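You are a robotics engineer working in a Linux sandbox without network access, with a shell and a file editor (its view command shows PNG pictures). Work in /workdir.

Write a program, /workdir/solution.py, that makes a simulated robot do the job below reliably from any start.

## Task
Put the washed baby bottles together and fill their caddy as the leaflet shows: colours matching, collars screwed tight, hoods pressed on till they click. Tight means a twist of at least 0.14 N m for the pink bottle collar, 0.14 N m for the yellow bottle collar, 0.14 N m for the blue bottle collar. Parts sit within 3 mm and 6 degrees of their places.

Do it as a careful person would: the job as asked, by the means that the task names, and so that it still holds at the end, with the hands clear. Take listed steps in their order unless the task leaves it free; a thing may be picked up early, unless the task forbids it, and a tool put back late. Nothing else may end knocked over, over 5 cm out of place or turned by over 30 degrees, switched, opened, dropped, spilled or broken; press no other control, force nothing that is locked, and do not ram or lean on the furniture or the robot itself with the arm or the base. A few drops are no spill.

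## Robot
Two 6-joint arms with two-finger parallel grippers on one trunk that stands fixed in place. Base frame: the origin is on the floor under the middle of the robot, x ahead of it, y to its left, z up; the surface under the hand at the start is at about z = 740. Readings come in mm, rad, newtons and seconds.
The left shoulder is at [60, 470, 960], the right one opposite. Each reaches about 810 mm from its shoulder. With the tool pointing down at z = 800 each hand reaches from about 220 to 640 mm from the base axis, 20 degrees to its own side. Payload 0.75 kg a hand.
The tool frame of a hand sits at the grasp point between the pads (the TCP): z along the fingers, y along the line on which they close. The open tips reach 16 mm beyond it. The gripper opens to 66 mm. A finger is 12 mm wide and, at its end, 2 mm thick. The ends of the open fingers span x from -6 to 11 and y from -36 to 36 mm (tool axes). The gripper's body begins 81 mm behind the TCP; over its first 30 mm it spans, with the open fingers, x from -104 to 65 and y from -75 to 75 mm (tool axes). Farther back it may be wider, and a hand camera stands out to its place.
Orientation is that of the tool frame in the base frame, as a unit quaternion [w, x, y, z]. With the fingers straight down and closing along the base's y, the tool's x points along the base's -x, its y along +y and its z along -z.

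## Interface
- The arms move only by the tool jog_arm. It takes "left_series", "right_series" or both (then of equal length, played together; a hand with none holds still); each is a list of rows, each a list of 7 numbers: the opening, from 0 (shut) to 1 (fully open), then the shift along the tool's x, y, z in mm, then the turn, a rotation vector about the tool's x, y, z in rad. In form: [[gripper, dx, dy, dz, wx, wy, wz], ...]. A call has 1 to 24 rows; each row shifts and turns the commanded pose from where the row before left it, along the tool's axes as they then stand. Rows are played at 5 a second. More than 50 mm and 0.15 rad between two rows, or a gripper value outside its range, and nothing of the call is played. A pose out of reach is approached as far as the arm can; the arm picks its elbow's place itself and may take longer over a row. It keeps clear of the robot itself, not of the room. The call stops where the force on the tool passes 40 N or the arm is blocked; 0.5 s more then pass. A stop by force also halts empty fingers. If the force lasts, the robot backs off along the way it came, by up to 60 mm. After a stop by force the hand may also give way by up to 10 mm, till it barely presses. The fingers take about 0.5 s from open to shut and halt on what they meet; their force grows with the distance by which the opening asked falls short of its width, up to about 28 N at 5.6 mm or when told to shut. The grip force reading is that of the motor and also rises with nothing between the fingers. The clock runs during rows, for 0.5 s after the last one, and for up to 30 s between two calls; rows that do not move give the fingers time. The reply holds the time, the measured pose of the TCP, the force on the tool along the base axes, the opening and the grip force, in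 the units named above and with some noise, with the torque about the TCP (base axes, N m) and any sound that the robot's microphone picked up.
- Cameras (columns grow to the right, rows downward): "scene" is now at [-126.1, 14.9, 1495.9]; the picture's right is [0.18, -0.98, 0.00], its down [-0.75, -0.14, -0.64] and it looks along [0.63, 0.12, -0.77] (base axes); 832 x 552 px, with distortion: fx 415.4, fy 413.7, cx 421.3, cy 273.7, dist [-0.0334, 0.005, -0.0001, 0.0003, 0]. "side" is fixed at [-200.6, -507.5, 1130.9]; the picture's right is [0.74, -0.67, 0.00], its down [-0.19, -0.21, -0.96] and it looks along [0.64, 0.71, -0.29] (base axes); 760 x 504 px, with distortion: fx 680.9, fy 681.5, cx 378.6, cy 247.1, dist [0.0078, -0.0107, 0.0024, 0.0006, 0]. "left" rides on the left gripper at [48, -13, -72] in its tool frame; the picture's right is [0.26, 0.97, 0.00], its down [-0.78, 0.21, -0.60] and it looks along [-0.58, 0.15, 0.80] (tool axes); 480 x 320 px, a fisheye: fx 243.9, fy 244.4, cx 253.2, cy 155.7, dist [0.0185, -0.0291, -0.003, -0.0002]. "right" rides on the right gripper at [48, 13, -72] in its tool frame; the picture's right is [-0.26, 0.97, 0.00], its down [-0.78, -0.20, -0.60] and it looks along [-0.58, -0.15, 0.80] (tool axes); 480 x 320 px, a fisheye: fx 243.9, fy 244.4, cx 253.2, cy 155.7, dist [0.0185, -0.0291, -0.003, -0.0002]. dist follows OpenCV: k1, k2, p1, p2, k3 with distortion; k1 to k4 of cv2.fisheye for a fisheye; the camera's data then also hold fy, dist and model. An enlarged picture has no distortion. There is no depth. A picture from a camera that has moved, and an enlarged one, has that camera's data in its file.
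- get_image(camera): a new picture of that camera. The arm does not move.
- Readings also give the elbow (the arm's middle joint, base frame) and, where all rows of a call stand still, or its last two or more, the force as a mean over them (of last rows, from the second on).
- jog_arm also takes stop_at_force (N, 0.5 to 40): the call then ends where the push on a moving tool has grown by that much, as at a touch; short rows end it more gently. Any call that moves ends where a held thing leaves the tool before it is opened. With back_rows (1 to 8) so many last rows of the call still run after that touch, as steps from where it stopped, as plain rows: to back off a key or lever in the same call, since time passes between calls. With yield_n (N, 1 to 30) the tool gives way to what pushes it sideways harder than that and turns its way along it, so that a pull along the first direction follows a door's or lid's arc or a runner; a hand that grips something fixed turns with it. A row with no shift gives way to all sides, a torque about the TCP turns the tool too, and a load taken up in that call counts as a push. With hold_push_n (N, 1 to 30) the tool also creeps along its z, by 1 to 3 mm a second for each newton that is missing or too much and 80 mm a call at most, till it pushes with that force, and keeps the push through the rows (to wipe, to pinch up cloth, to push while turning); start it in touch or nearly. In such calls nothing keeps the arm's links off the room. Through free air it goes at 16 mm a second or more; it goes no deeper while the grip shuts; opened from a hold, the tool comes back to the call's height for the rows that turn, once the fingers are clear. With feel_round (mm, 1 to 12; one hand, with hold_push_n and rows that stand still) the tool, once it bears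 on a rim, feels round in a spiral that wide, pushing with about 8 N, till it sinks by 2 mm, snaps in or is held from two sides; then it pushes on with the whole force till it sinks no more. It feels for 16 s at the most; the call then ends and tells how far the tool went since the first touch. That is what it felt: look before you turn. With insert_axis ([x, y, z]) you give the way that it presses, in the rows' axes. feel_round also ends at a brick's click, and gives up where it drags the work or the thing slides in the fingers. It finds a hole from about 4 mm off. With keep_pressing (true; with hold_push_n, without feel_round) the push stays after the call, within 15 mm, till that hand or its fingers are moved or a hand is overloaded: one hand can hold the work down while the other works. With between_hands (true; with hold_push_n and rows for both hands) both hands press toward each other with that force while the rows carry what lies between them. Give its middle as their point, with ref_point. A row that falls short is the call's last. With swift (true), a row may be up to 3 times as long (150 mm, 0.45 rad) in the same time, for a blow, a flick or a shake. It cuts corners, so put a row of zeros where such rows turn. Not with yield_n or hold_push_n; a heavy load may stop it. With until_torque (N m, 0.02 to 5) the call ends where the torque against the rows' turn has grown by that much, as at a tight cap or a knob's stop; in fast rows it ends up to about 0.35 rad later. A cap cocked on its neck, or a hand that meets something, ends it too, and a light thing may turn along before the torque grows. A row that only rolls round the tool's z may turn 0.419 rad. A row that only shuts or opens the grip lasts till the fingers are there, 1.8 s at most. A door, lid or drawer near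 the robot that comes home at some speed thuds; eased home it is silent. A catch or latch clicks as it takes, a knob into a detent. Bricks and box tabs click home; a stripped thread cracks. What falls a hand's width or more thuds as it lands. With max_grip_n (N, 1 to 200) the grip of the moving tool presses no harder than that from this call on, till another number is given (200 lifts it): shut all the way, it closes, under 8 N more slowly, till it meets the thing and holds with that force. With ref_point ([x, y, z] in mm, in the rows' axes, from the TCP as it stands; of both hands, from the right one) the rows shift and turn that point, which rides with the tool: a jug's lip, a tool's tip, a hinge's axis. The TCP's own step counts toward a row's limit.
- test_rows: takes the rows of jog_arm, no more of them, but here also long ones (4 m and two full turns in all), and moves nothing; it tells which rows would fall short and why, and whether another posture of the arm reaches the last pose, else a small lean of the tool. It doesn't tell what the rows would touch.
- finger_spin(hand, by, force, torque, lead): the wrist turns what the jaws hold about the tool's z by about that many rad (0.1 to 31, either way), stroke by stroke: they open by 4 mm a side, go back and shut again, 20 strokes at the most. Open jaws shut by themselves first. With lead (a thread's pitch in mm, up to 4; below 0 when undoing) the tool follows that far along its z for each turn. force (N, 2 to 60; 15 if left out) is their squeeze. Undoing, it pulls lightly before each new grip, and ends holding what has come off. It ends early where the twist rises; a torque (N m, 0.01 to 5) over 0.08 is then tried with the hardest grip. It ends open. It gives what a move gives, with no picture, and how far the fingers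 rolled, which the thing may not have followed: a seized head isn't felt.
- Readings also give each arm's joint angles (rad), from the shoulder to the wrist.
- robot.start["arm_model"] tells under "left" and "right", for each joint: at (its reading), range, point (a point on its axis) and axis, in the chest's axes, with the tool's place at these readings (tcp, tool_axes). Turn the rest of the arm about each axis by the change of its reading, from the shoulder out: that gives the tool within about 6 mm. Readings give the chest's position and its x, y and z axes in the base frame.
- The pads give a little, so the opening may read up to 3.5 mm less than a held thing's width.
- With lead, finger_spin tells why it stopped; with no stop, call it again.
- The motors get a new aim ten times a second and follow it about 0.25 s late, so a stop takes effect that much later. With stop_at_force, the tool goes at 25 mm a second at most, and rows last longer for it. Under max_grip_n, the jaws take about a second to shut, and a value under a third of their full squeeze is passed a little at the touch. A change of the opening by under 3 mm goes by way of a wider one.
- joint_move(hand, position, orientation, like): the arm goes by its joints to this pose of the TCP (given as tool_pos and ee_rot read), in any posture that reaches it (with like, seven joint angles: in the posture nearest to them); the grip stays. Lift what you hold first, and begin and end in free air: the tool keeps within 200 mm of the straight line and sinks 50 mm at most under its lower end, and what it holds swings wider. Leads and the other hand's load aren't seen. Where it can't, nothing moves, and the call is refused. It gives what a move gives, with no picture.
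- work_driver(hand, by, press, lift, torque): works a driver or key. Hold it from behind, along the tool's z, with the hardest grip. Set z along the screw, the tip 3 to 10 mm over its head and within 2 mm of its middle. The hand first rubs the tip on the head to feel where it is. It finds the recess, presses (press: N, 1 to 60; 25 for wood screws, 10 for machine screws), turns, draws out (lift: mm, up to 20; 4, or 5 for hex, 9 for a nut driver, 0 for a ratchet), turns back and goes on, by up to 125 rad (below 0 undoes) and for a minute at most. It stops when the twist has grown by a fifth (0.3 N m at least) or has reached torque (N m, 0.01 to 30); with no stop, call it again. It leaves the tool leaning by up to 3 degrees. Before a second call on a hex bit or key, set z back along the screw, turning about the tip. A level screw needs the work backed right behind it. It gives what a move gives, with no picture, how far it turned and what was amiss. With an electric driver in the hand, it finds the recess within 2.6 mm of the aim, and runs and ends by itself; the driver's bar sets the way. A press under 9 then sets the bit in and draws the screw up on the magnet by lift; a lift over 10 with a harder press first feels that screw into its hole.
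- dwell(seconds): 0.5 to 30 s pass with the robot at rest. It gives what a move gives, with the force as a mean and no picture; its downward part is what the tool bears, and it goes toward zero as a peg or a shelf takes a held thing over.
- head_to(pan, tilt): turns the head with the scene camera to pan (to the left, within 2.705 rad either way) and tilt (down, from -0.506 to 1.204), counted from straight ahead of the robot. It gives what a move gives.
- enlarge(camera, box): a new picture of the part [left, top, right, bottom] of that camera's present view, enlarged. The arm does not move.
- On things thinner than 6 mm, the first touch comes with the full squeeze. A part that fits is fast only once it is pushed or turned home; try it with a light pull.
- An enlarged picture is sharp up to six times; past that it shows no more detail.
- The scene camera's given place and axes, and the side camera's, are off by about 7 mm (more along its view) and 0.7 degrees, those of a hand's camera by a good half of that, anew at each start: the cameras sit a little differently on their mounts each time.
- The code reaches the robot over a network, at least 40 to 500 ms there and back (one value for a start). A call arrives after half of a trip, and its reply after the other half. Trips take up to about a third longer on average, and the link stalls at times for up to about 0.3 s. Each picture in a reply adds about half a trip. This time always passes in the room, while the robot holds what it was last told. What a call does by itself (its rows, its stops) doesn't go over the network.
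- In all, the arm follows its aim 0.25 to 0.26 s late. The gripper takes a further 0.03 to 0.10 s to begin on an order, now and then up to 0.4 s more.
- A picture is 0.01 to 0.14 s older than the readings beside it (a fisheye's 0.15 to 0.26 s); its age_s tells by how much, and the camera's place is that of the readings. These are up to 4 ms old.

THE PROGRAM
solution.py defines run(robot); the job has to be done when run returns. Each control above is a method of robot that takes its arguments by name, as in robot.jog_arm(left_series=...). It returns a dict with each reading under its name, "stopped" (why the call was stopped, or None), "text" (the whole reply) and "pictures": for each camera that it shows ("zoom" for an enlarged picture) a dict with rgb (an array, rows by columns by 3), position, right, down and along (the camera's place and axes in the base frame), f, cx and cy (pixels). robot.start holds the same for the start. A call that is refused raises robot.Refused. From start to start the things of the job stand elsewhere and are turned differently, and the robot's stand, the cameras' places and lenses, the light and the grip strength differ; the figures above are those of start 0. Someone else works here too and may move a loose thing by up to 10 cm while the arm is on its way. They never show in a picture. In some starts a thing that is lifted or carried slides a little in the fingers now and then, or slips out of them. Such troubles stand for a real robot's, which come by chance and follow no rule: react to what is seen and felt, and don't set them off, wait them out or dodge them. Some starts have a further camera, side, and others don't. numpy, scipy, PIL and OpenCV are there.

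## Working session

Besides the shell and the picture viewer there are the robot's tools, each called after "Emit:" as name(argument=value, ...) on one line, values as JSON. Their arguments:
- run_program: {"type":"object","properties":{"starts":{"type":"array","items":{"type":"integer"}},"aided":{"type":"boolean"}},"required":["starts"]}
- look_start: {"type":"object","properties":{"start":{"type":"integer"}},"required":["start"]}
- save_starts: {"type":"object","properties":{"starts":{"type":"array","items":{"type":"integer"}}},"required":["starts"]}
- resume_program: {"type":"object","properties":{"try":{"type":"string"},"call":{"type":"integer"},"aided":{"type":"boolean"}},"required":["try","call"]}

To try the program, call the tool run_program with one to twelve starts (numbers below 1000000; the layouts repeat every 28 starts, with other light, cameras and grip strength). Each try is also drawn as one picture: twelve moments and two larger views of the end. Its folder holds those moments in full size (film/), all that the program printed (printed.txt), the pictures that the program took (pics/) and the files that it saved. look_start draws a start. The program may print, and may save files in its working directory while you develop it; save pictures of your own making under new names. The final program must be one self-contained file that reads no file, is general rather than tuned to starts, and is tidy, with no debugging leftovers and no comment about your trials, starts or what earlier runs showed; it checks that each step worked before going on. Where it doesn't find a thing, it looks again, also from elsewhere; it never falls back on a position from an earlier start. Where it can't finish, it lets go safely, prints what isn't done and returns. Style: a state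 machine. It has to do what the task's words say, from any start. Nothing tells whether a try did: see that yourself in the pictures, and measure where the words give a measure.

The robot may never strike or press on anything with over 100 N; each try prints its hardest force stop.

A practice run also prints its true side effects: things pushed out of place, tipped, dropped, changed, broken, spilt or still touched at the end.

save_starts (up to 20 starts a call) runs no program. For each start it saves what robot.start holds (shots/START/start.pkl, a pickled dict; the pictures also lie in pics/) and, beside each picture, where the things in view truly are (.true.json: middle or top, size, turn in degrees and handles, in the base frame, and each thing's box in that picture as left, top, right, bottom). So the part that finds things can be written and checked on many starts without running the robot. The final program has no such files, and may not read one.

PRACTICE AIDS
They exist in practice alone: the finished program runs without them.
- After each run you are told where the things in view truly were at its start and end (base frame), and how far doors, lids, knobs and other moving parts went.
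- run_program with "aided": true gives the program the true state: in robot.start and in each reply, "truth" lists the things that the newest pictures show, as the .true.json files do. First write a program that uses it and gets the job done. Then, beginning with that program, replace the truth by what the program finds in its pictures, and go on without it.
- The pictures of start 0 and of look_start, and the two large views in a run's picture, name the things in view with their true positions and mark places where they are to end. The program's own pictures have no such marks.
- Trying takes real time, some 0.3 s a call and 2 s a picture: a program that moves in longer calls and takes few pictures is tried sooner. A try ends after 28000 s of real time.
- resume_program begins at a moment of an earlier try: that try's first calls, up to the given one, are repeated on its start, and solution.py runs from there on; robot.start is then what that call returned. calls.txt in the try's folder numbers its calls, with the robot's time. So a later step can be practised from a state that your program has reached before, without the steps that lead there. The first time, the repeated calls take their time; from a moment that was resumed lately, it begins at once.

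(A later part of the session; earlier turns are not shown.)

Emit:
run_program(starts=[224,225,226,227,228,229,230,231,232,233,234,235])

```text
start 224: the program ran to its end; ended at 1244 s after 708 calls; force stops 0; side effects: none; picture: runs/048_start224/film.png
truly, at the start (base frame, mm): pink baby bottle middle [389.0, 485.0, 800.0], turned 87.0 degrees; bottle teat middle [336.0, 269.0, 760.0], turned 117.0 degrees; yellow baby bottle middle [473.0, 481.0, 800.0], turned 157.0 degrees; bottle teat middle [412.0, 178.0, 760.0], turned 99.0 degrees; blue baby bottle middle [304.0, 489.0, 800.0], turned -133.0 degrees; bottle teat middle [368.0, 57.0, 760.0], turned 98.0 degrees; teat brush middle [471.0, 419.0, 805.0], turned 87.0 degrees; pink bottle collar middle [586.0, -64.0, 751.0], turned 81.0 degrees; pink bottle hood middle [454.0, -150.0, 762.0], turned 73.0 degrees; yellow bottle collar middle [285.0, -25.0, 751.0], turned 72.0 degrees; yellow bottle hood middle [583.0, -138.0, 762.0], turned 94.0 degrees; blue bottle collar middle [448.0, -21.0, 751.0], turned 79.0 degrees; blue bottle hood middle [341.0, -157.0, 762.0], turned 74.0 degrees; bottle drying board middle [388.0, 465.0, 765.0], turned -93.0 degrees; baby bottle caddy middle [495.0, 175.0, 760.0], turned -90.0 degrees; juicer lid middle [350.0, -355.0, 782.0], turned 90.0 degrees
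truly, at the end (base frame, mm): pink baby bottle middle [495.0, 280.0, 801.0], turned -43.0 degrees; bottle teat middle [495.0, 279.0, 870.0], turned 13.0 degrees; yellow baby bottle middle [494.0, 195.0, 801.0], turned -82.0 degrees; bottle teat middle [494.0, 110.0, 870.0], turned 63.0 degrees; blue baby bottle middle [495.0, 110.0, 801.0], turned -119.0 degrees; bottle teat middle [495.0, 195.0, 870.0], turned 86.0 degrees; teat brush middle [495.0, 51.0, 806.0], turned 125.0 degrees; pink bottle collar middle [495.0, 280.0, 854.0], turned 82.0 degrees; pink bottle hood middle [495.0, 280.0, 880.0], turned 141.0 degrees; yellow bottle collar middle [494.0, 195.0, 854.0], turned 163.0 degrees; yellow bottle hood middle [494.0, 195.0, 880.0], turned 137.0 degrees; blue bottle collar middle [495.0, 110.0, 854.0], turned 148.0 degrees; blue bottle hood middle [495.0, 110.0, 880.0], turned 112.0 degrees; juicer lid middle [350.0, -355.0, 782.0], turned 90.0 degrees; bottle drying board middle [388.0, 465.0, 765.0], turned -93.0 degrees; juicer motor middle [470.0, -525.0, 802.0], turned -90.0 degrees
All is done.

start 225: the program ran to its end; ended at 1364 s after 739 calls; force stops 0; side effects: none; picture: runs/048_start225/film.png
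truly, at the start (base frame, mm): pink baby bottle middle [427.0, 461.0, 800.0], turned 80.0 degrees; bottle teat middle [293.0, 217.0, 760.0], turned 87.0 degrees; yellow baby bottle middle [510.0, 446.0, 800.0], turned 150.0 degrees; bottle teat middle [354.0, 222.0, 760.0], turned 88.0 degrees; blue baby bottle middle [343.0, 477.0, 800.0], turned -140.0 degrees; bottle teat middle [412.0, 213.0, 760.0], turned 101.0 degrees; teat brush middle [499.0, 385.0, 805.0], turned 80.0 degrees; pink bottle collar middle [512.0, -51.0, 751.0], turned 90.0 degrees; pink bottle hood middle [335.0, -62.0, 762.0], turned 81.0 degrees; yellow bottle collar middle [312.0, 20.0, 751.0], turned 108.0 degrees; yellow bottle hood middle [587.0, -67.0, 762.0], turned 57.0 degrees; blue bottle collar middle [409.0, -61.0, 751.0], turned 76.0 degrees; blue bottle hood middle [475.0, -182.0, 762.0], turned 72.0 degrees; bottle drying board middle [423.0, 442.0, 765.0], turned -100.0 degrees; baby bottle caddy middle [495.0, 175.0, 760.0], turned -90.0 degrees; juicer lid middle [350.0, -355.0, 782.0], turned 90.0 degrees
truly, at the end (base frame, mm): pink baby bottle middle [496.0, 280.0, 801.0], turned 22.0 degrees; bottle teat middle [496.0, 280.0, 870.0], turned 46.0 degrees; yellow baby bottle middle [495.0, 196.0, 801.0], turned -20.0 degrees; bottle teat middle [496.0, 196.0, 870.0], turned 50.0 degrees; blue baby bottle middle [494.0, 110.0, 801.0], turned -113.0 degrees; bottle teat middle [495.0, 111.0, 870.0], turned 73.0 degrees; teat brush middle [495.0, 49.0, 806.0], turned 127.0 degrees; pink bottle collar middle [496.0, 280.0, 854.0], turned 172.0 degrees; pink bottle hood middle [496.0, 280.0, 880.0], turned 119.0 degrees; yellow bottle collar middle [495.0, 196.0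, 854.0], turned 170.0 degrees; yellow bottle hood middle [495.0, 196.0, 880.0], turned 97.0 degrees; blue bottle collar middle [494.0, 110.0, 854.0], turned 173.0 degrees; blue bottle hood middle [494.0, 110.0, 880.0], turned 110.0 degrees; juicer lid middle [350.0, -355.0, 782.0], turned 90.0 degrees; bottle drying board middle [423.0, 442.0, 765.0], turned -100.0 degrees; juicer motor middle [470.0, -525.0, 802.0], turned -90.0 degrees
HAND_BACK: the pink bottle has shifted
PICK: the teat has shifted
PICK: the teat is not where it was
All is done.

start 226: the program ran to its end; ended at 1589 s after 743 calls; force stops 0; side effects: none; picture: runs/048_start226/film.png
truly, at the start (base frame, mm): pink baby bottle middle [435.0, 478.0, 800.0], turned 73.0 degrees; bottle teat middle [285.0, 226.0, 760.0], turned 107.0 degrees; yellow baby bottle middle [516.0, 454.0, 800.0], turned 143.0 degrees; bottle teat middle [365.0, 195.0, 760.0], turned 61.0 degrees; blue baby bottle middle [353.0, 503.0, 800.0], turned -147.0 degrees; bottle teat middle [376.0, 125.0, 760.0], turned 117.0 degrees; teat brush middle [498.0, 395.0, 805.0], turned 73.0 degrees; pink bottle collar middle [535.0, -24.0, 751.0], turned 90.0 degrees; pink bottle hood middle [449.0, -155.0, 762.0], turned 83.0 degrees; yellow bottle collar middle [313.0, 24.0, 751.0], turned 110.0 degrees; yellow bottle hood middle [534.0, -121.0, 762.0], turned 92.0 degrees; blue bottle collar middle [463.0, -66.0, 751.0], turned 79.0 degrees; blue bottle hood middle [303.0, -145.0, 762.0], turned 70.0 degrees; baby bottle caddy middle [495.0, 175.0, 760.0], turned -90.0 degrees; bottle drying board middle [429.0, 459.0, 765.0], turned -107.0 degrees; juicer lid middle [350.0, -355.0, 782.0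], turned 90.0 degrees
truly, at the end (base frame, mm): pink baby bottle middle [495.0, 280.0, 801.0], turned 46.0 degrees; bottle teat middle [495.0, 280.0, 870.0], turned 94.0 degrees; yellow baby bottle middle [495.0, 195.0, 801.0], turned -3.0 degrees; bottle teat middle [494.0, 194.0, 870.0], turned 57.0 degrees; blue baby bottle middle [494.0, 110.0, 801.0], turned -117.0 degrees; bottle teat middle [493.0, 110.0, 870.0], turned 74.0 degrees; teat brush middle [495.0, 49.0, 806.0], turned 121.0 degrees; pink bottle collar middle [495.0, 280.0, 854.0], turned -180.0 degrees; pink bottle hood middle [495.0, 280.0, 880.0], turned 137.0 degrees; yellow bottle collar middle [495.0, 195.0, 854.0], turned -156.0 degrees; yellow bottle hood middle [495.0, 195.0, 880.0], turned 131.0 degrees; blue bottle collar middle [494.0, 110.0, 854.0], turned 134.0 degrees; blue bottle hood middle [494.0, 110.0, 880.0], turned 99.0 degrees; juicer lid middle [350.0, -355.0, 782.0], turned 90.0 degrees; bottle drying board middle [429.0, 459.0, 765.0], turned -107.0 degrees; juicer motor middle [470.0, -525.0, 802.0], turned -90.0 degrees
HAND_ACROSS: the pink bottle has shifted
PICK: the pink collar is not where it was
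All is done.

start 227: the program ran to its end; ended at 1212 s after 678 calls; force stops 0; side effects: none; picture: runs/048_start227/film.png
truly, at the start (base frame, mm): pink baby bottle middle [438.0, 448.0, 800.0], turned 97.0 degrees; bottle teat middle [285.0, 223.0, 760.0], turned 108.0 degrees; yellow baby bottle middle [522.0, 459.0, 800.0], turned 167.0 degrees; bottle teat middle [411.0, 258.0, 760.0], turned 85.0 degrees; blue baby bottle middle [354.0, 437.0, 800.0], turned -123.0 degrees; bottle teat middle [342.0, 133.0, 760.0], turned 87.0 degrees; teat brush middle [530.0, 397.0, 805.0], turned 97.0 degrees; pink bottle collar middle [520.0, -67.0, 751.0], turned 87.0 degrees; pink bottle hood middle [462.0, -168.0, 762.0], turned 93.0 degrees; yellow bottle collar middle [351.0, 33.0, 751.0], turned 83.0 degrees; yellow bottle hood middle [552.0, -183.0, 762.0], turned 56.0 degrees; blue bottle collar middle [399.0, -40.0, 751.0], turned 104.0 degrees; blue bottle hood middle [334.0, -135.0, 762.0], turned 119.0 degrees; baby bottle caddy middle [495.0, 175.0, 760.0], turned -90.0 degrees; bottle drying board middle [441.0, 428.0, 765.0], turned -83.0 degrees; juicer lid middle [350.0, -355.0, 782.0], turned 90.0 degrees
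truly, at the end (base frame, mm): pink baby bottle middle [494.0, 280.0, 801.0], turned 23.0 degrees; bottle teat middle [494.0, 279.0, 870.0], turned 99.0 degrees; yellow baby bottle middle [495.0, 196.0, 801.0], turned -87.0 degrees; bottle teat middle [495.0, 111.0, 870.0], turned 13.0 degrees; blue baby bottle middle [494.0, 111.0, 801.0], turned -168.0 degrees; bottle teat middle [495.0, 196.0, 870.0], turned 66.0 degrees; teat brush middle [494.0, 49.0, 806.0], turned 122.0 degrees; pink bottle collar middle [494.0, 280.0, 854.0], turned -177.0 degrees; pink bottle hood middle [494.0, 280.0, 880.0], turned 143.0 degrees; yellow bottle collar middle [495.0, 196.0, 854.0], turned 168.0 degrees; yellow bottle hood middle [495.0, 196.0, 880.0], turned 103.0 degrees; blue bottle collar middle [494.0, 111.0, 854.0], turned 150.0 degrees; blue bottle hood middle [494.0, 111.0, 880.0], turned 153.0 degrees; juicer lid middle [350.0, -355.0, 782.0], turned 90.0 degrees; juicer motor middle [470.0, -525.0, 802.0], turned -90.0 degrees; bottle drying board middle [440.0, 428.0, 765.0], turned -83.0 degrees
All is done.

start 228: the program ran to its end; ended at 1258 s after 664 calls; force stops 0; side effects: none; picture: runs/048_start228/film.png
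truly, at the start (base frame, mm): pink baby bottle middle [472.0, 526.0, 800.0], turned 79.0 degrees; bottle teat middle [438.0, 371.0, 760.0], turned 111.0 degrees; yellow baby bottle middle [555.0, 510.0, 800.0], turned 149.0 degrees; bottle teat middle [391.0, 224.0, 760.0], turned 124.0 degrees; blue baby bottle middle [388.0, 542.0, 800.0], turned -141.0 degrees; bottle teat middle [367.0, 157.0, 760.0], turned 78.0 degrees; teat brush middle [544.0, 449.0, 805.0], turned 79.0 degrees; pink bottle collar middle [531.0, -54.0, 751.0], turned 89.0 degrees; pink bottle hood middle [439.0, -70.0, 762.0], turned 95.0 degrees; yellow bottle collar middle [286.0, -47.0, 751.0], turned 94.0 degrees; yellow bottle hood middle [598.0, -173.0, 762.0], turned 80.0 degrees; blue bottle collar middle [400.0, 32.0, 751.0], turned 60.0 degrees; blue bottle hood middle [417.0, -178.0, 762.0], turned 91.0 degrees; baby bottle caddy middle [495.0, 175.0, 760.0], turned -90.0 degrees; bottle drying board middle [468.0, 506.0, 765.0], turned -101.0 degrees; juicer lid middle [350.0, -355.0, 782.0], turned 90.0 degrees
truly, at the end (base frame, mm): pink baby bottle middle [495.0, 279.0, 801.0], turned 36.0 degrees; bottle teat middle [496.0, 110.0, 870.0], turned 34.0 degrees; yellow baby bottle middle [495.0, 195.0, 801.0], turned -3.0 degrees; bottle teat middle [495.0, 195.0, 870.0], turned 122.0 degrees; blue baby bottle middle [496.0, 111.0, 801.0], turned -114.0 degrees; bottle teat middle [495.0, 279.0, 870.0], turned 52.0 degrees; teat brush middle [496.0, 49.0, 806.0], turned 118.0 degrees; pink bottle collar middle [495.0, 279.0, 854.0], turned 174.0 degrees; pink bottle hood middle [495.0, 279.0, 880.0], turned 137.0 degrees; yellow bottle collar middle [495.0, 195.0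, 854.0], turned -167.0 degrees; yellow bottle hood middle [495.0, 195.0, 880.0], turned 126.0 degrees; blue bottle collar middle [496.0, 111.0, 854.0], turned 125.0 degrees; blue bottle hood middle [496.0, 111.0, 880.0], turned 125.0 degrees; juicer lid middle [350.0, -355.0, 782.0], turned 90.0 degrees; juicer motor middle [470.0, -525.0, 802.0], turned -90.0 degrees; bottle drying board middle [468.0, 506.0, 765.0], turned -101.0 degrees
PICK: the blue hood is not where it was
All is done.

start 229: the program ran to its end; ended at 1352 s after 649 calls; force stops 0; side effects: none; picture: runs/048_start229/film.png
truly, at the start (base frame, mm): pink baby bottle middle [488.0, 462.0, 800.0], turned 94.0 degrees; bottle teat middle [361.0, 286.0, 760.0], turned 92.0 degrees; yellow baby bottle middle [573.0, 468.0, 800.0], turned 164.0 degrees; bottle teat middle [409.0, 209.0, 760.0], turned 86.0 degrees; blue baby bottle middle [403.0, 457.0, 800.0], turned -126.0 degrees; bottle teat middle [347.0, 90.0, 760.0], turned 102.0 degrees; teat brush middle [577.0, 406.0, 805.0], turned 94.0 degrees; pink bottle collar middle [545.0, -71.0, 751.0], turned 90.0 degrees; pink bottle hood middle [460.0, -123.0, 762.0], turned 113.0 degrees; yellow bottle collar middle [297.0, 15.0, 751.0], turned 85.0 degrees; yellow bottle hood middle [450.0, -22.0, 762.0], turned 84.0 degrees; blue bottle collar middle [379.0, 5.0, 751.0], turned 83.0 degrees; blue bottle hood middle [294.0, -127.0, 762.0], turned 61.0 degrees; bottle drying board middle [490.0, 442.0, 765.0], turned -86.0 degrees; baby bottle caddy middle [495.0, 175.0, 760.0], turned -90.0 degrees; juicer lid middle [350.0, -355.0, 782.0], turned 90.0 degrees
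truly, at the end (base frame, mm): pink baby bottle middle [495.0, 280.0, 801.0], turned 37.0 degrees; bottle teat middle [498.0, 110.0, 870.0], turned 83.0 degrees; yellow baby bottle middle [496.0, 195.0, 801.0], turned -89.0 degrees; bottle teat middle [495.0, 195.0, 870.0], turned 58.0 degrees; blue baby bottle middle [497.0, 109.0, 801.0], turned -107.0 degrees; bottle teat middle [495.0, 280.0, 870.0], turned 106.0 degrees; teat brush middle [496.0, 49.0, 806.0], turned 122.0 degrees; pink bottle collar middle [495.0, 280.0, 854.0], turned -152.0 degrees; pink bottle hood middle [495.0, 280.0, 880.0], turned 159.0 degrees; yellow bottle collar middle [496.0, 195.0, 854.0], turned 173.0 degrees; yellow bottle hood middle [496.0, 195.0, 880.0], turned 121.0 degrees; blue bottle collar middle [497.0, 109.0, 854.0], turned -179.0 degrees; blue bottle hood middle [497.0, 109.0, 880.0], turned 91.0 degrees; juicer lid middle [350.0, -355.0, 782.0], turned 90.0 degrees; juicer motor middle [470.0, -525.0, 802.0], turned -90.0 degrees; bottle drying board middle [489.0, 443.0, 765.0], turned -86.0 degrees
HAND_ACROSS: the yellow bottle has shifted
PICK: the teat is not where it was
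All is done.

start 230: the program ran to its end; ended at 1238 s after 688 calls; force stops 0; side effects: none; picture: runs/048_start230/film.png
truly, at the start (base frame, mm): pink baby bottle middle [431.0, 466.0, 800.0], turned 68.0 degrees; bottle teat middle [346.0, 261.0, 760.0], turned 64.0 degrees; yellow baby bottle middle [510.0, 434.0, 800.0], turned 138.0 degrees; bottle teat middle [397.0, 176.0, 760.0], turned 93.0 degrees; blue baby bottle middle [352.0, 497.0, 800.0], turned -152.0 degrees; bottle teat middle [384.0, 84.0, 760.0], turned 94.0 degrees; teat brush middle [487.0, 377.0, 805.0], turned 68.0 degrees; pink bottle collar middle [516.0, -27.0, 751.0], turned 77.0 degrees; pink bottle hood middle [458.0, -159.0, 762.0], turned 54.0 degrees; yellow bottle collar middle [327.0, 17.0, 751.0], turned 85.0 degrees; yellow bottle hood middle [555.0, -172.0, 762.0], turned 112.0 degrees; blue bottle collar middle [434.0, -20.0, 751.0], turned 71.0 degrees; blue bottle hood middle [296.0, -124.0, 762.0], turned 117.0 degrees; baby bottle caddy middle [495.0, 175.0, 760.0], turned -90.0 degrees; bottle drying board middle [424.0, 447.0, 765.0], turned -112.0 degrees; juicer lid middle [350.0, -355.0, 782.0], turned 90.0 degrees
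truly, at the end (base frame, mm): pink baby bottle middle [496.0, 279.0, 801.0], turned 66.0 degrees; bottle teat middle [495.0, 279.0, 870.0], turned 57.0 degrees; yellow baby bottle middle [495.0, 195.0, 801.0], turned -31.0 degrees; bottle teat middle [495.0, 109.0, 870.0], turned -27.0 degrees; blue baby bottle middle [495.0, 110.0, 801.0], turned -91.0 degrees; bottle teat middle [495.0, 195.0, 870.0], turned 41.0 degrees; teat brush middle [497.0, 50.0, 806.0], turned 116.0 degrees; pink bottle collar middle [496.0, 279.0, 854.0], turned -179.0 degrees; pink bottle hood middle [496.0, 279.0, 880.0], turned 111.0 degrees; yellow bottle collar middle [495.0, 195.0, 854.0], turned 144.0 degrees; yellow bottle hood middle [495.0, 195.0, 880.0], turned 157.0 degrees; blue bottle collar middle [495.0, 110.0, 854.0], turned 162.0 degrees; blue bottle hood middle [495.0, 110.0, 880.0], turned 147.0 degrees; juicer lid middle [350.0, -355.0, 782.0], turned 90.0 degrees; bottle drying board middle [424.0, 447.0, 765.0], turned -112.0 degrees; juicer motor middle [470.0, -525.0, 802.0], turned -90.0 degrees
HAND_ACROSS: the blue bottle has shifted
All is done.

start 231: the program ran to its end; ended at 1252 s after 710 calls; force stops 0; side effects: none; picture: runs/048_start231/film.png
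truly, at the start (base frame, mm): pink baby bottle middle [507.0, 463.0, 800.0], turned 86.0 degrees; bottle teat middle [418.0, 264.0, 760.0], turned 91.0 degrees; yellow baby bottle middle [592.0, 456.0, 800.0], turned 156.0 degrees; bottle teat middle [395.0, 184.0, 760.0], turned 120.0 degrees; blue baby bottle middle [422.0, 469.0, 800.0], turned -134.0 degrees; bottle teat middle [393.0, 40.0, 760.0], turned 69.0 degrees; teat brush middle [587.0, 394.0, 805.0], turned 86.0 degrees; pink bottle collar middle [525.0, -59.0, 751.0], turned 76.0 degrees; pink bottle hood middle [480.0, -153.0, 762.0], turned 82.0 degrees; yellow bottle collar middle [326.0, 25.0, 751.0], turned 86.0 degrees; yellow bottle hood middle [652.0, -90.0, 762.0], turned 71.0 degrees; blue bottle collar middle [394.0, -55.0, 751.0], turned 107.0 degrees; blue bottle hood middle [411.0, -193.0, 762.0], turned 98.0 degrees; bottle drying board middle [506.0, 443.0, 765.0], turned -94.0 degrees; baby bottle caddy middle [495.0, 175.0, 760.0], turned -90.0 degrees; juicer lid middle [350.0, -355.0, 782.0], turned 90.0 degrees
truly, at the end (base frame, mm): pink baby bottle middle [496.0, 280.0, 801.0], turned 70.0 degrees; bottle teat middle [497.0, 280.0, 870.0], turned 92.0 degrees; yellow baby bottle middle [495.0, 195.0, 801.0], turned -22.0 degrees; bottle teat middle [496.0, 110.0, 870.0], turned 156.0 degrees; blue baby bottle middle [496.0, 109.0, 801.0], turned -141.0 degrees; bottle teat middle [496.0, 195.0, 870.0], turned 45.0 degrees; teat brush middle [496.0, 48.0, 806.0], turned 129.0 degrees; pink bottle collar middle [496.0, 280.0, 854.0], turned -152.0 degrees; pink bottle hood middle [496.0, 280.0, 880.0], turned 136.0 degrees; yellow bottle collar middle [495.0, 195.0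, 854.0], turned 159.0 degrees; yellow bottle hood middle [495.0, 195.0, 880.0], turned 114.0 degrees; blue bottle collar middle [496.0, 109.0, 854.0], turned 158.0 degrees; blue bottle hood middle [496.0, 109.0, 880.0], turned 138.0 degrees; juicer lid middle [350.0, -355.0, 782.0], turned 90.0 degrees; juicer motor middle [470.0, -525.0, 802.0], turned -90.0 degrees; bottle drying board middle [505.0, 442.0, 765.0], turned -95.0 degrees
All is done.

start 232: the program ran to its end; ended at 1360 s after 697 calls; force stops 0; side effects: none; picture: runs/048_start232/film.png
truly, at the start (base frame, mm): pink baby bottle middle [506.0, 477.0, 800.0], turned 64.0 degrees; bottle teat middle [314.0, 289.0, 760.0], turned 71.0 degrees; yellow baby bottle middle [582.0, 439.0, 800.0], turned 134.0 degrees; bottle teat middle [324.0, 206.0, 760.0], turned 99.0 degrees; blue baby bottle middle [429.0, 514.0, 800.0], turned -156.0 degrees; bottle teat middle [408.0, 137.0, 760.0], turned 84.0 degrees; teat brush middle [555.0, 384.0, 805.0], turned 64.0 degrees; pink bottle collar middle [581.0, 10.0, 751.0], turned 108.0 degrees; pink bottle hood middle [436.0, -154.0, 762.0], turned 96.0 degrees; yellow bottle collar middle [348.0, -51.0, 751.0], turned 98.0 degrees; yellow bottle hood middle [562.0, -134.0, 762.0], turned 72.0 degrees; blue bottle collar middle [325.0, 42.0, 751.0], turned 103.0 degrees; blue bottle hood middle [363.0, -168.0, 762.0], turned 124.0 degrees; baby bottle caddy middle [495.0, 175.0, 760.0], turned -90.0 degrees; bottle drying board middle [497.0, 459.0, 765.0], turned -116.0 degrees; juicer lid middle [350.0, -355.0, 782.0], turned 90.0 degrees
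truly, at the end (base frame, mm): pink baby bottle middle [495.0, 280.0, 801.0], turned 62.0 degrees; bottle teat middle [495.0, 280.0, 870.0], turned 54.0 degrees; yellow baby bottle middle [495.0, 195.0, 801.0], turned -43.0 degrees; bottle teat middle [494.0, 195.0, 870.0], turned 40.0 degrees; blue baby bottle middle [494.0, 110.0, 801.0], turned 166.0 degrees; bottle teat middle [494.0, 111.0, 870.0], turned -41.0 degrees; teat brush middle [495.0, 49.0, 806.0], turned 108.0 degrees; pink bottle collar middle [495.0, 280.0, 854.0], turned -177.0 degrees; pink bottle hood middle [495.0, 280.0, 880.0], turned 143.0 degrees; yellow bottle collar middle [495.0, 195.0, 854.0], turned 144.0 degrees; yellow bottle hood middle [495.0, 195.0, 880.0], turned 112.0 degrees; blue bottle collar middle [494.0, 110.0, 854.0], turned 74.0 degrees; blue bottle hood middle [494.0, 110.0, 880.0], turned 160.0 degrees; juicer lid middle [350.0, -355.0, 782.0], turned 90.0 degrees; juicer motor middle [470.0, -525.0, 802.0], turned -90.0 degrees; bottle drying board middle [497.0, 459.0, 765.0], turned -116.0 degrees
HAND_ACROSS: the blue bottle has shifted
PICK: the pink collar is not where it was
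All is done.

start 233: the program ran to its end; ended at 1158 s after 659 calls; force stops 0; side effects: none; picture: runs/048_start233/film.png
truly, at the start (base frame, mm): pink baby bottle middle [387.0, 474.0, 800.0], turned 96.0 degrees; bottle teat middle [378.0, 295.0, 760.0], turned 112.0 degrees; yellow baby bottle middle [471.0, 483.0, 800.0], turned 166.0 degrees; bottle teat middle [322.0, 170.0, 760.0], turned 84.0 degrees; blue baby bottle middle [302.0, 465.0, 800.0], turned -124.0 degrees; bottle teat middle [409.0, 73.0, 760.0], turned 81.0 degrees; teat brush middle [478.0, 421.0, 805.0], turned 96.0 degrees; pink bottle collar middle [511.0, -16.0, 751.0], turned 83.0 degrees; pink bottle hood middle [454.0, -174.0, 762.0], turned 110.0 degrees; yellow bottle collar middle [288.0, -49.0, 751.0], turned 75.0 degrees; yellow bottle hood middle [591.0, -173.0, 762.0], turned 111.0 degrees; blue bottle collar middle [319.0, 52.0, 751.0], turned 90.0 degrees; blue bottle hood middle [481.0, -89.0, 762.0], turned 74.0 degrees; baby bottle caddy middle [495.0, 175.0, 760.0], turned -90.0 degrees; bottle drying board middle [389.0, 454.0, 765.0], turned -84.0 degrees; juicer lid middle [350.0, -355.0, 782.0], turned 90.0 degrees
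truly, at the end (base frame, mm): pink baby bottle middle [495.0, 281.0, 801.0], turned 19.0 degrees; bottle teat middle [496.0, 195.0, 870.0], turned 107.0 degrees; yellow baby bottle middle [495.0, 195.0, 801.0], turned -69.0 degrees; bottle teat middle [495.0, 281.0, 870.0], turned 67.0 degrees; blue baby bottle middle [494.0, 110.0, 801.0], turned -128.0 degrees; bottle teat middle [494.0, 111.0, 870.0], turned 26.0 degrees; teat brush middle [496.0, 49.0, 806.0], turned 128.0 degrees; pink bottle collar middle [495.0, 281.0, 854.0], turned 166.0 degrees; pink bottle hood middle [495.0, 281.0, 880.0], turned 162.0 degrees; yellow bottle collar middle [495.0, 195.0, 854.0], turned -169.0 degrees; yellow bottle hood middle [495.0, 195.0, 880.0], turned 158.0 degrees; blue bottle collar middle [494.0, 110.0, 854.0], turned 177.0 degrees; blue bottle hood middle [494.0, 110.0, 880.0], turned 99.0 degrees; juicer lid middle [350.0, -355.0, 782.0], turned 90.0 degrees; bottle drying board middle [389.0, 454.0, 765.0], turned -84.0 degrees; juicer motor middle [470.0, -525.0, 802.0], turned -90.0 degrees
All is done.

start 234: the program ran to its end; ended at 1274 s after 715 calls; force stops 0; side effects: none; picture: runs/048_start234/film.png
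truly, at the start (base frame, mm): pink baby bottle middle [507.0, 484.0, 800.0], turned 121.0 degrees; bottle teat middle [304.0, 210.0, 760.0], turned 97.0 degrees; yellow baby bottle middle [580.0, 527.0, 800.0], turned -169.0 degrees; bottle teat middle [403.0, 237.0, 760.0], turned 97.0 degrees; blue baby bottle middle [433.0, 440.0, 800.0], turned -99.0 degrees; bottle teat middle [413.0, 60.0, 760.0], turned 92.0 degrees; teat brush middle [611.0, 474.0, 805.0], turned 121.0 degrees; pink bottle collar middle [597.0, -15.0, 751.0], turned 102.0 degrees; pink bottle hood middle [477.0, -181.0, 762.0], turned 93.0 degrees; yellow bottle collar middle [309.0, -31.0, 751.0], turned 127.0 degrees; yellow bottle hood middle [571.0, -136.0, 762.0], turned 88.0 degrees; blue bottle collar middle [437.0, -62.0, 751.0], turned 74.0 degrees; blue bottle hood middle [286.0, -132.0, 762.0], turned 110.0 degrees; bottle drying board middle [517.0, 466.0, 765.0], turned -59.0 degrees; baby bottle caddy middle [495.0, 175.0, 760.0], turned -90.0 degrees; juicer lid middle [350.0, -355.0, 782.0], turned 90.0 degrees
truly, at the end (base frame, mm): pink baby bottle middle [496.0, 281.0, 801.0], turned 30.0 degrees; bottle teat middle [496.0, 281.0, 870.0], turned 114.0 degrees; yellow baby bottle middle [495.0, 195.0, 801.0], turned -160.0 degrees; bottle teat middle [495.0, 196.0, 870.0], turned -15.0 degrees; blue baby bottle middle [496.0, 111.0, 801.0], turned -139.0 degrees; bottle teat middle [497.0, 111.0, 870.0], turned 46.0 degrees; teat brush middle [496.0, 49.0, 806.0], turned 126.0 degrees; pink bottle collar middle [496.0, 281.0, 854.0], turned -126.0 degrees; pink bottle hood middle [496.0, 280.0, 880.0], turned 146.0 degrees; yellow bottle collar middle [495.0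, 195.0, 854.0], turned 130.0 degrees; yellow bottle hood middle [495.0, 195.0, 880.0], turned 131.0 degrees; blue bottle collar middle [496.0, 111.0, 854.0], turned -180.0 degrees; blue bottle hood middle [496.0, 111.0, 880.0], turned 135.0 degrees; juicer lid middle [350.0, -355.0, 782.0], turned 90.0 degrees; juicer motor middle [470.0, -525.0, 802.0], turned -90.0 degrees; juicer auger middle [400.0, -655.0, 773.0], turned 107.0 degrees
All is done.

start 235: the program ran to its end; ended at 1217 s after 688 calls; force stops 0; side effects: none; picture: runs/048_start235/film.png
truly, at the start (base frame, mm): pink baby bottle middle [453.0, 469.0, 800.0], turned 104.0 degrees; bottle teat middle [310.0, 278.0, 760.0], turned 79.0 degrees; yellow baby bottle middle [535.0, 490.0, 800.0], turned 174.0 degrees; bottle teat middle [347.0, 178.0, 760.0], turned 116.0 degrees; blue baby bottle middle [371.0, 449.0, 800.0], turned -116.0 degrees; bottle teat middle [318.0, 94.0, 760.0], turned 93.0 degrees; teat brush middle [550.0, 430.0, 805.0], turned 104.0 degrees; pink bottle collar middle [616.0, -27.0, 751.0], turned 58.0 degrees; pink bottle hood middle [379.0, -61.0, 762.0], turned 84.0 degrees; yellow bottle collar middle [320.0, 16.0, 751.0], turned 75.0 degrees; yellow bottle hood middle [536.0, -150.0, 762.0], turned 77.0 degrees; blue bottle collar middle [463.0, -48.0, 751.0], turned 91.0 degrees; blue bottle hood middle [355.0, -166.0, 762.0], turned 58.0 degrees; bottle drying board middle [458.0, 450.0, 765.0], turned -76.0 degrees; baby bottle caddy middle [495.0, 175.0, 760.0], turned -90.0 degrees; juicer lid middle [350.0, -355.0, 782.0], turned 90.0 degrees
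truly, at the end (base frame, mm): pink baby bottle middle [494.0, 280.0, 801.0], turned 21.0 degrees; bottle teat middle [494.0, 279.0, 870.0], turned 65.0 degrees; yellow baby bottle middle [494.0, 194.0, 801.0], turned -85.0 degrees; bottle teat middle [494.0, 111.0, 870.0], turned 69.0 degrees; blue baby bottle middle [495.0, 111.0, 801.0], turned -161.0 degrees; bottle teat middle [494.0, 194.0, 870.0], turned 84.0 degrees; teat brush middle [495.0, 50.0, 806.0], turned 124.0 degrees; pink bottle collar middle [494.0, 280.0, 854.0], turned 165.0 degrees; pink bottle hood middle [494.0, 280.0, 880.0], turned 126.0 degrees; yellow bottle collar middle [494.0, 194.0, 854.0], turned 163.0 degrees; yellow bottle hood middle [494.0, 194.0, 880.0], turned 120.0 degrees; blue bottle collar middle [495.0, 111.0, 854.0], turned 163.0 degrees; blue bottle hood middle [495.0, 111.0, 880.0], turned 97.0 degrees; juicer lid middle [350.0, -355.0, 782.0], turned 90.0 degrees; juicer motor middle [470.0, -525.0, 802.0], turned -90.0 degrees; bottle drying board middle [457.0, 450.0, 765.0], turned -76.0 degrees
All is done.
```

```bash
cd /workdir; cmp solution.py tmp/solution_048.py && echo same; wc solution.py; ls runs | tail -15
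```

```text
same
  2155  12128 100948 solution.py
045_start71
046_start71
047_start71
048_start224
048_start225
048_start226
048_start227
048_start228
048_start229
048_start230
048_start231
048_start232
048_start233
048_start234
048_start235
```

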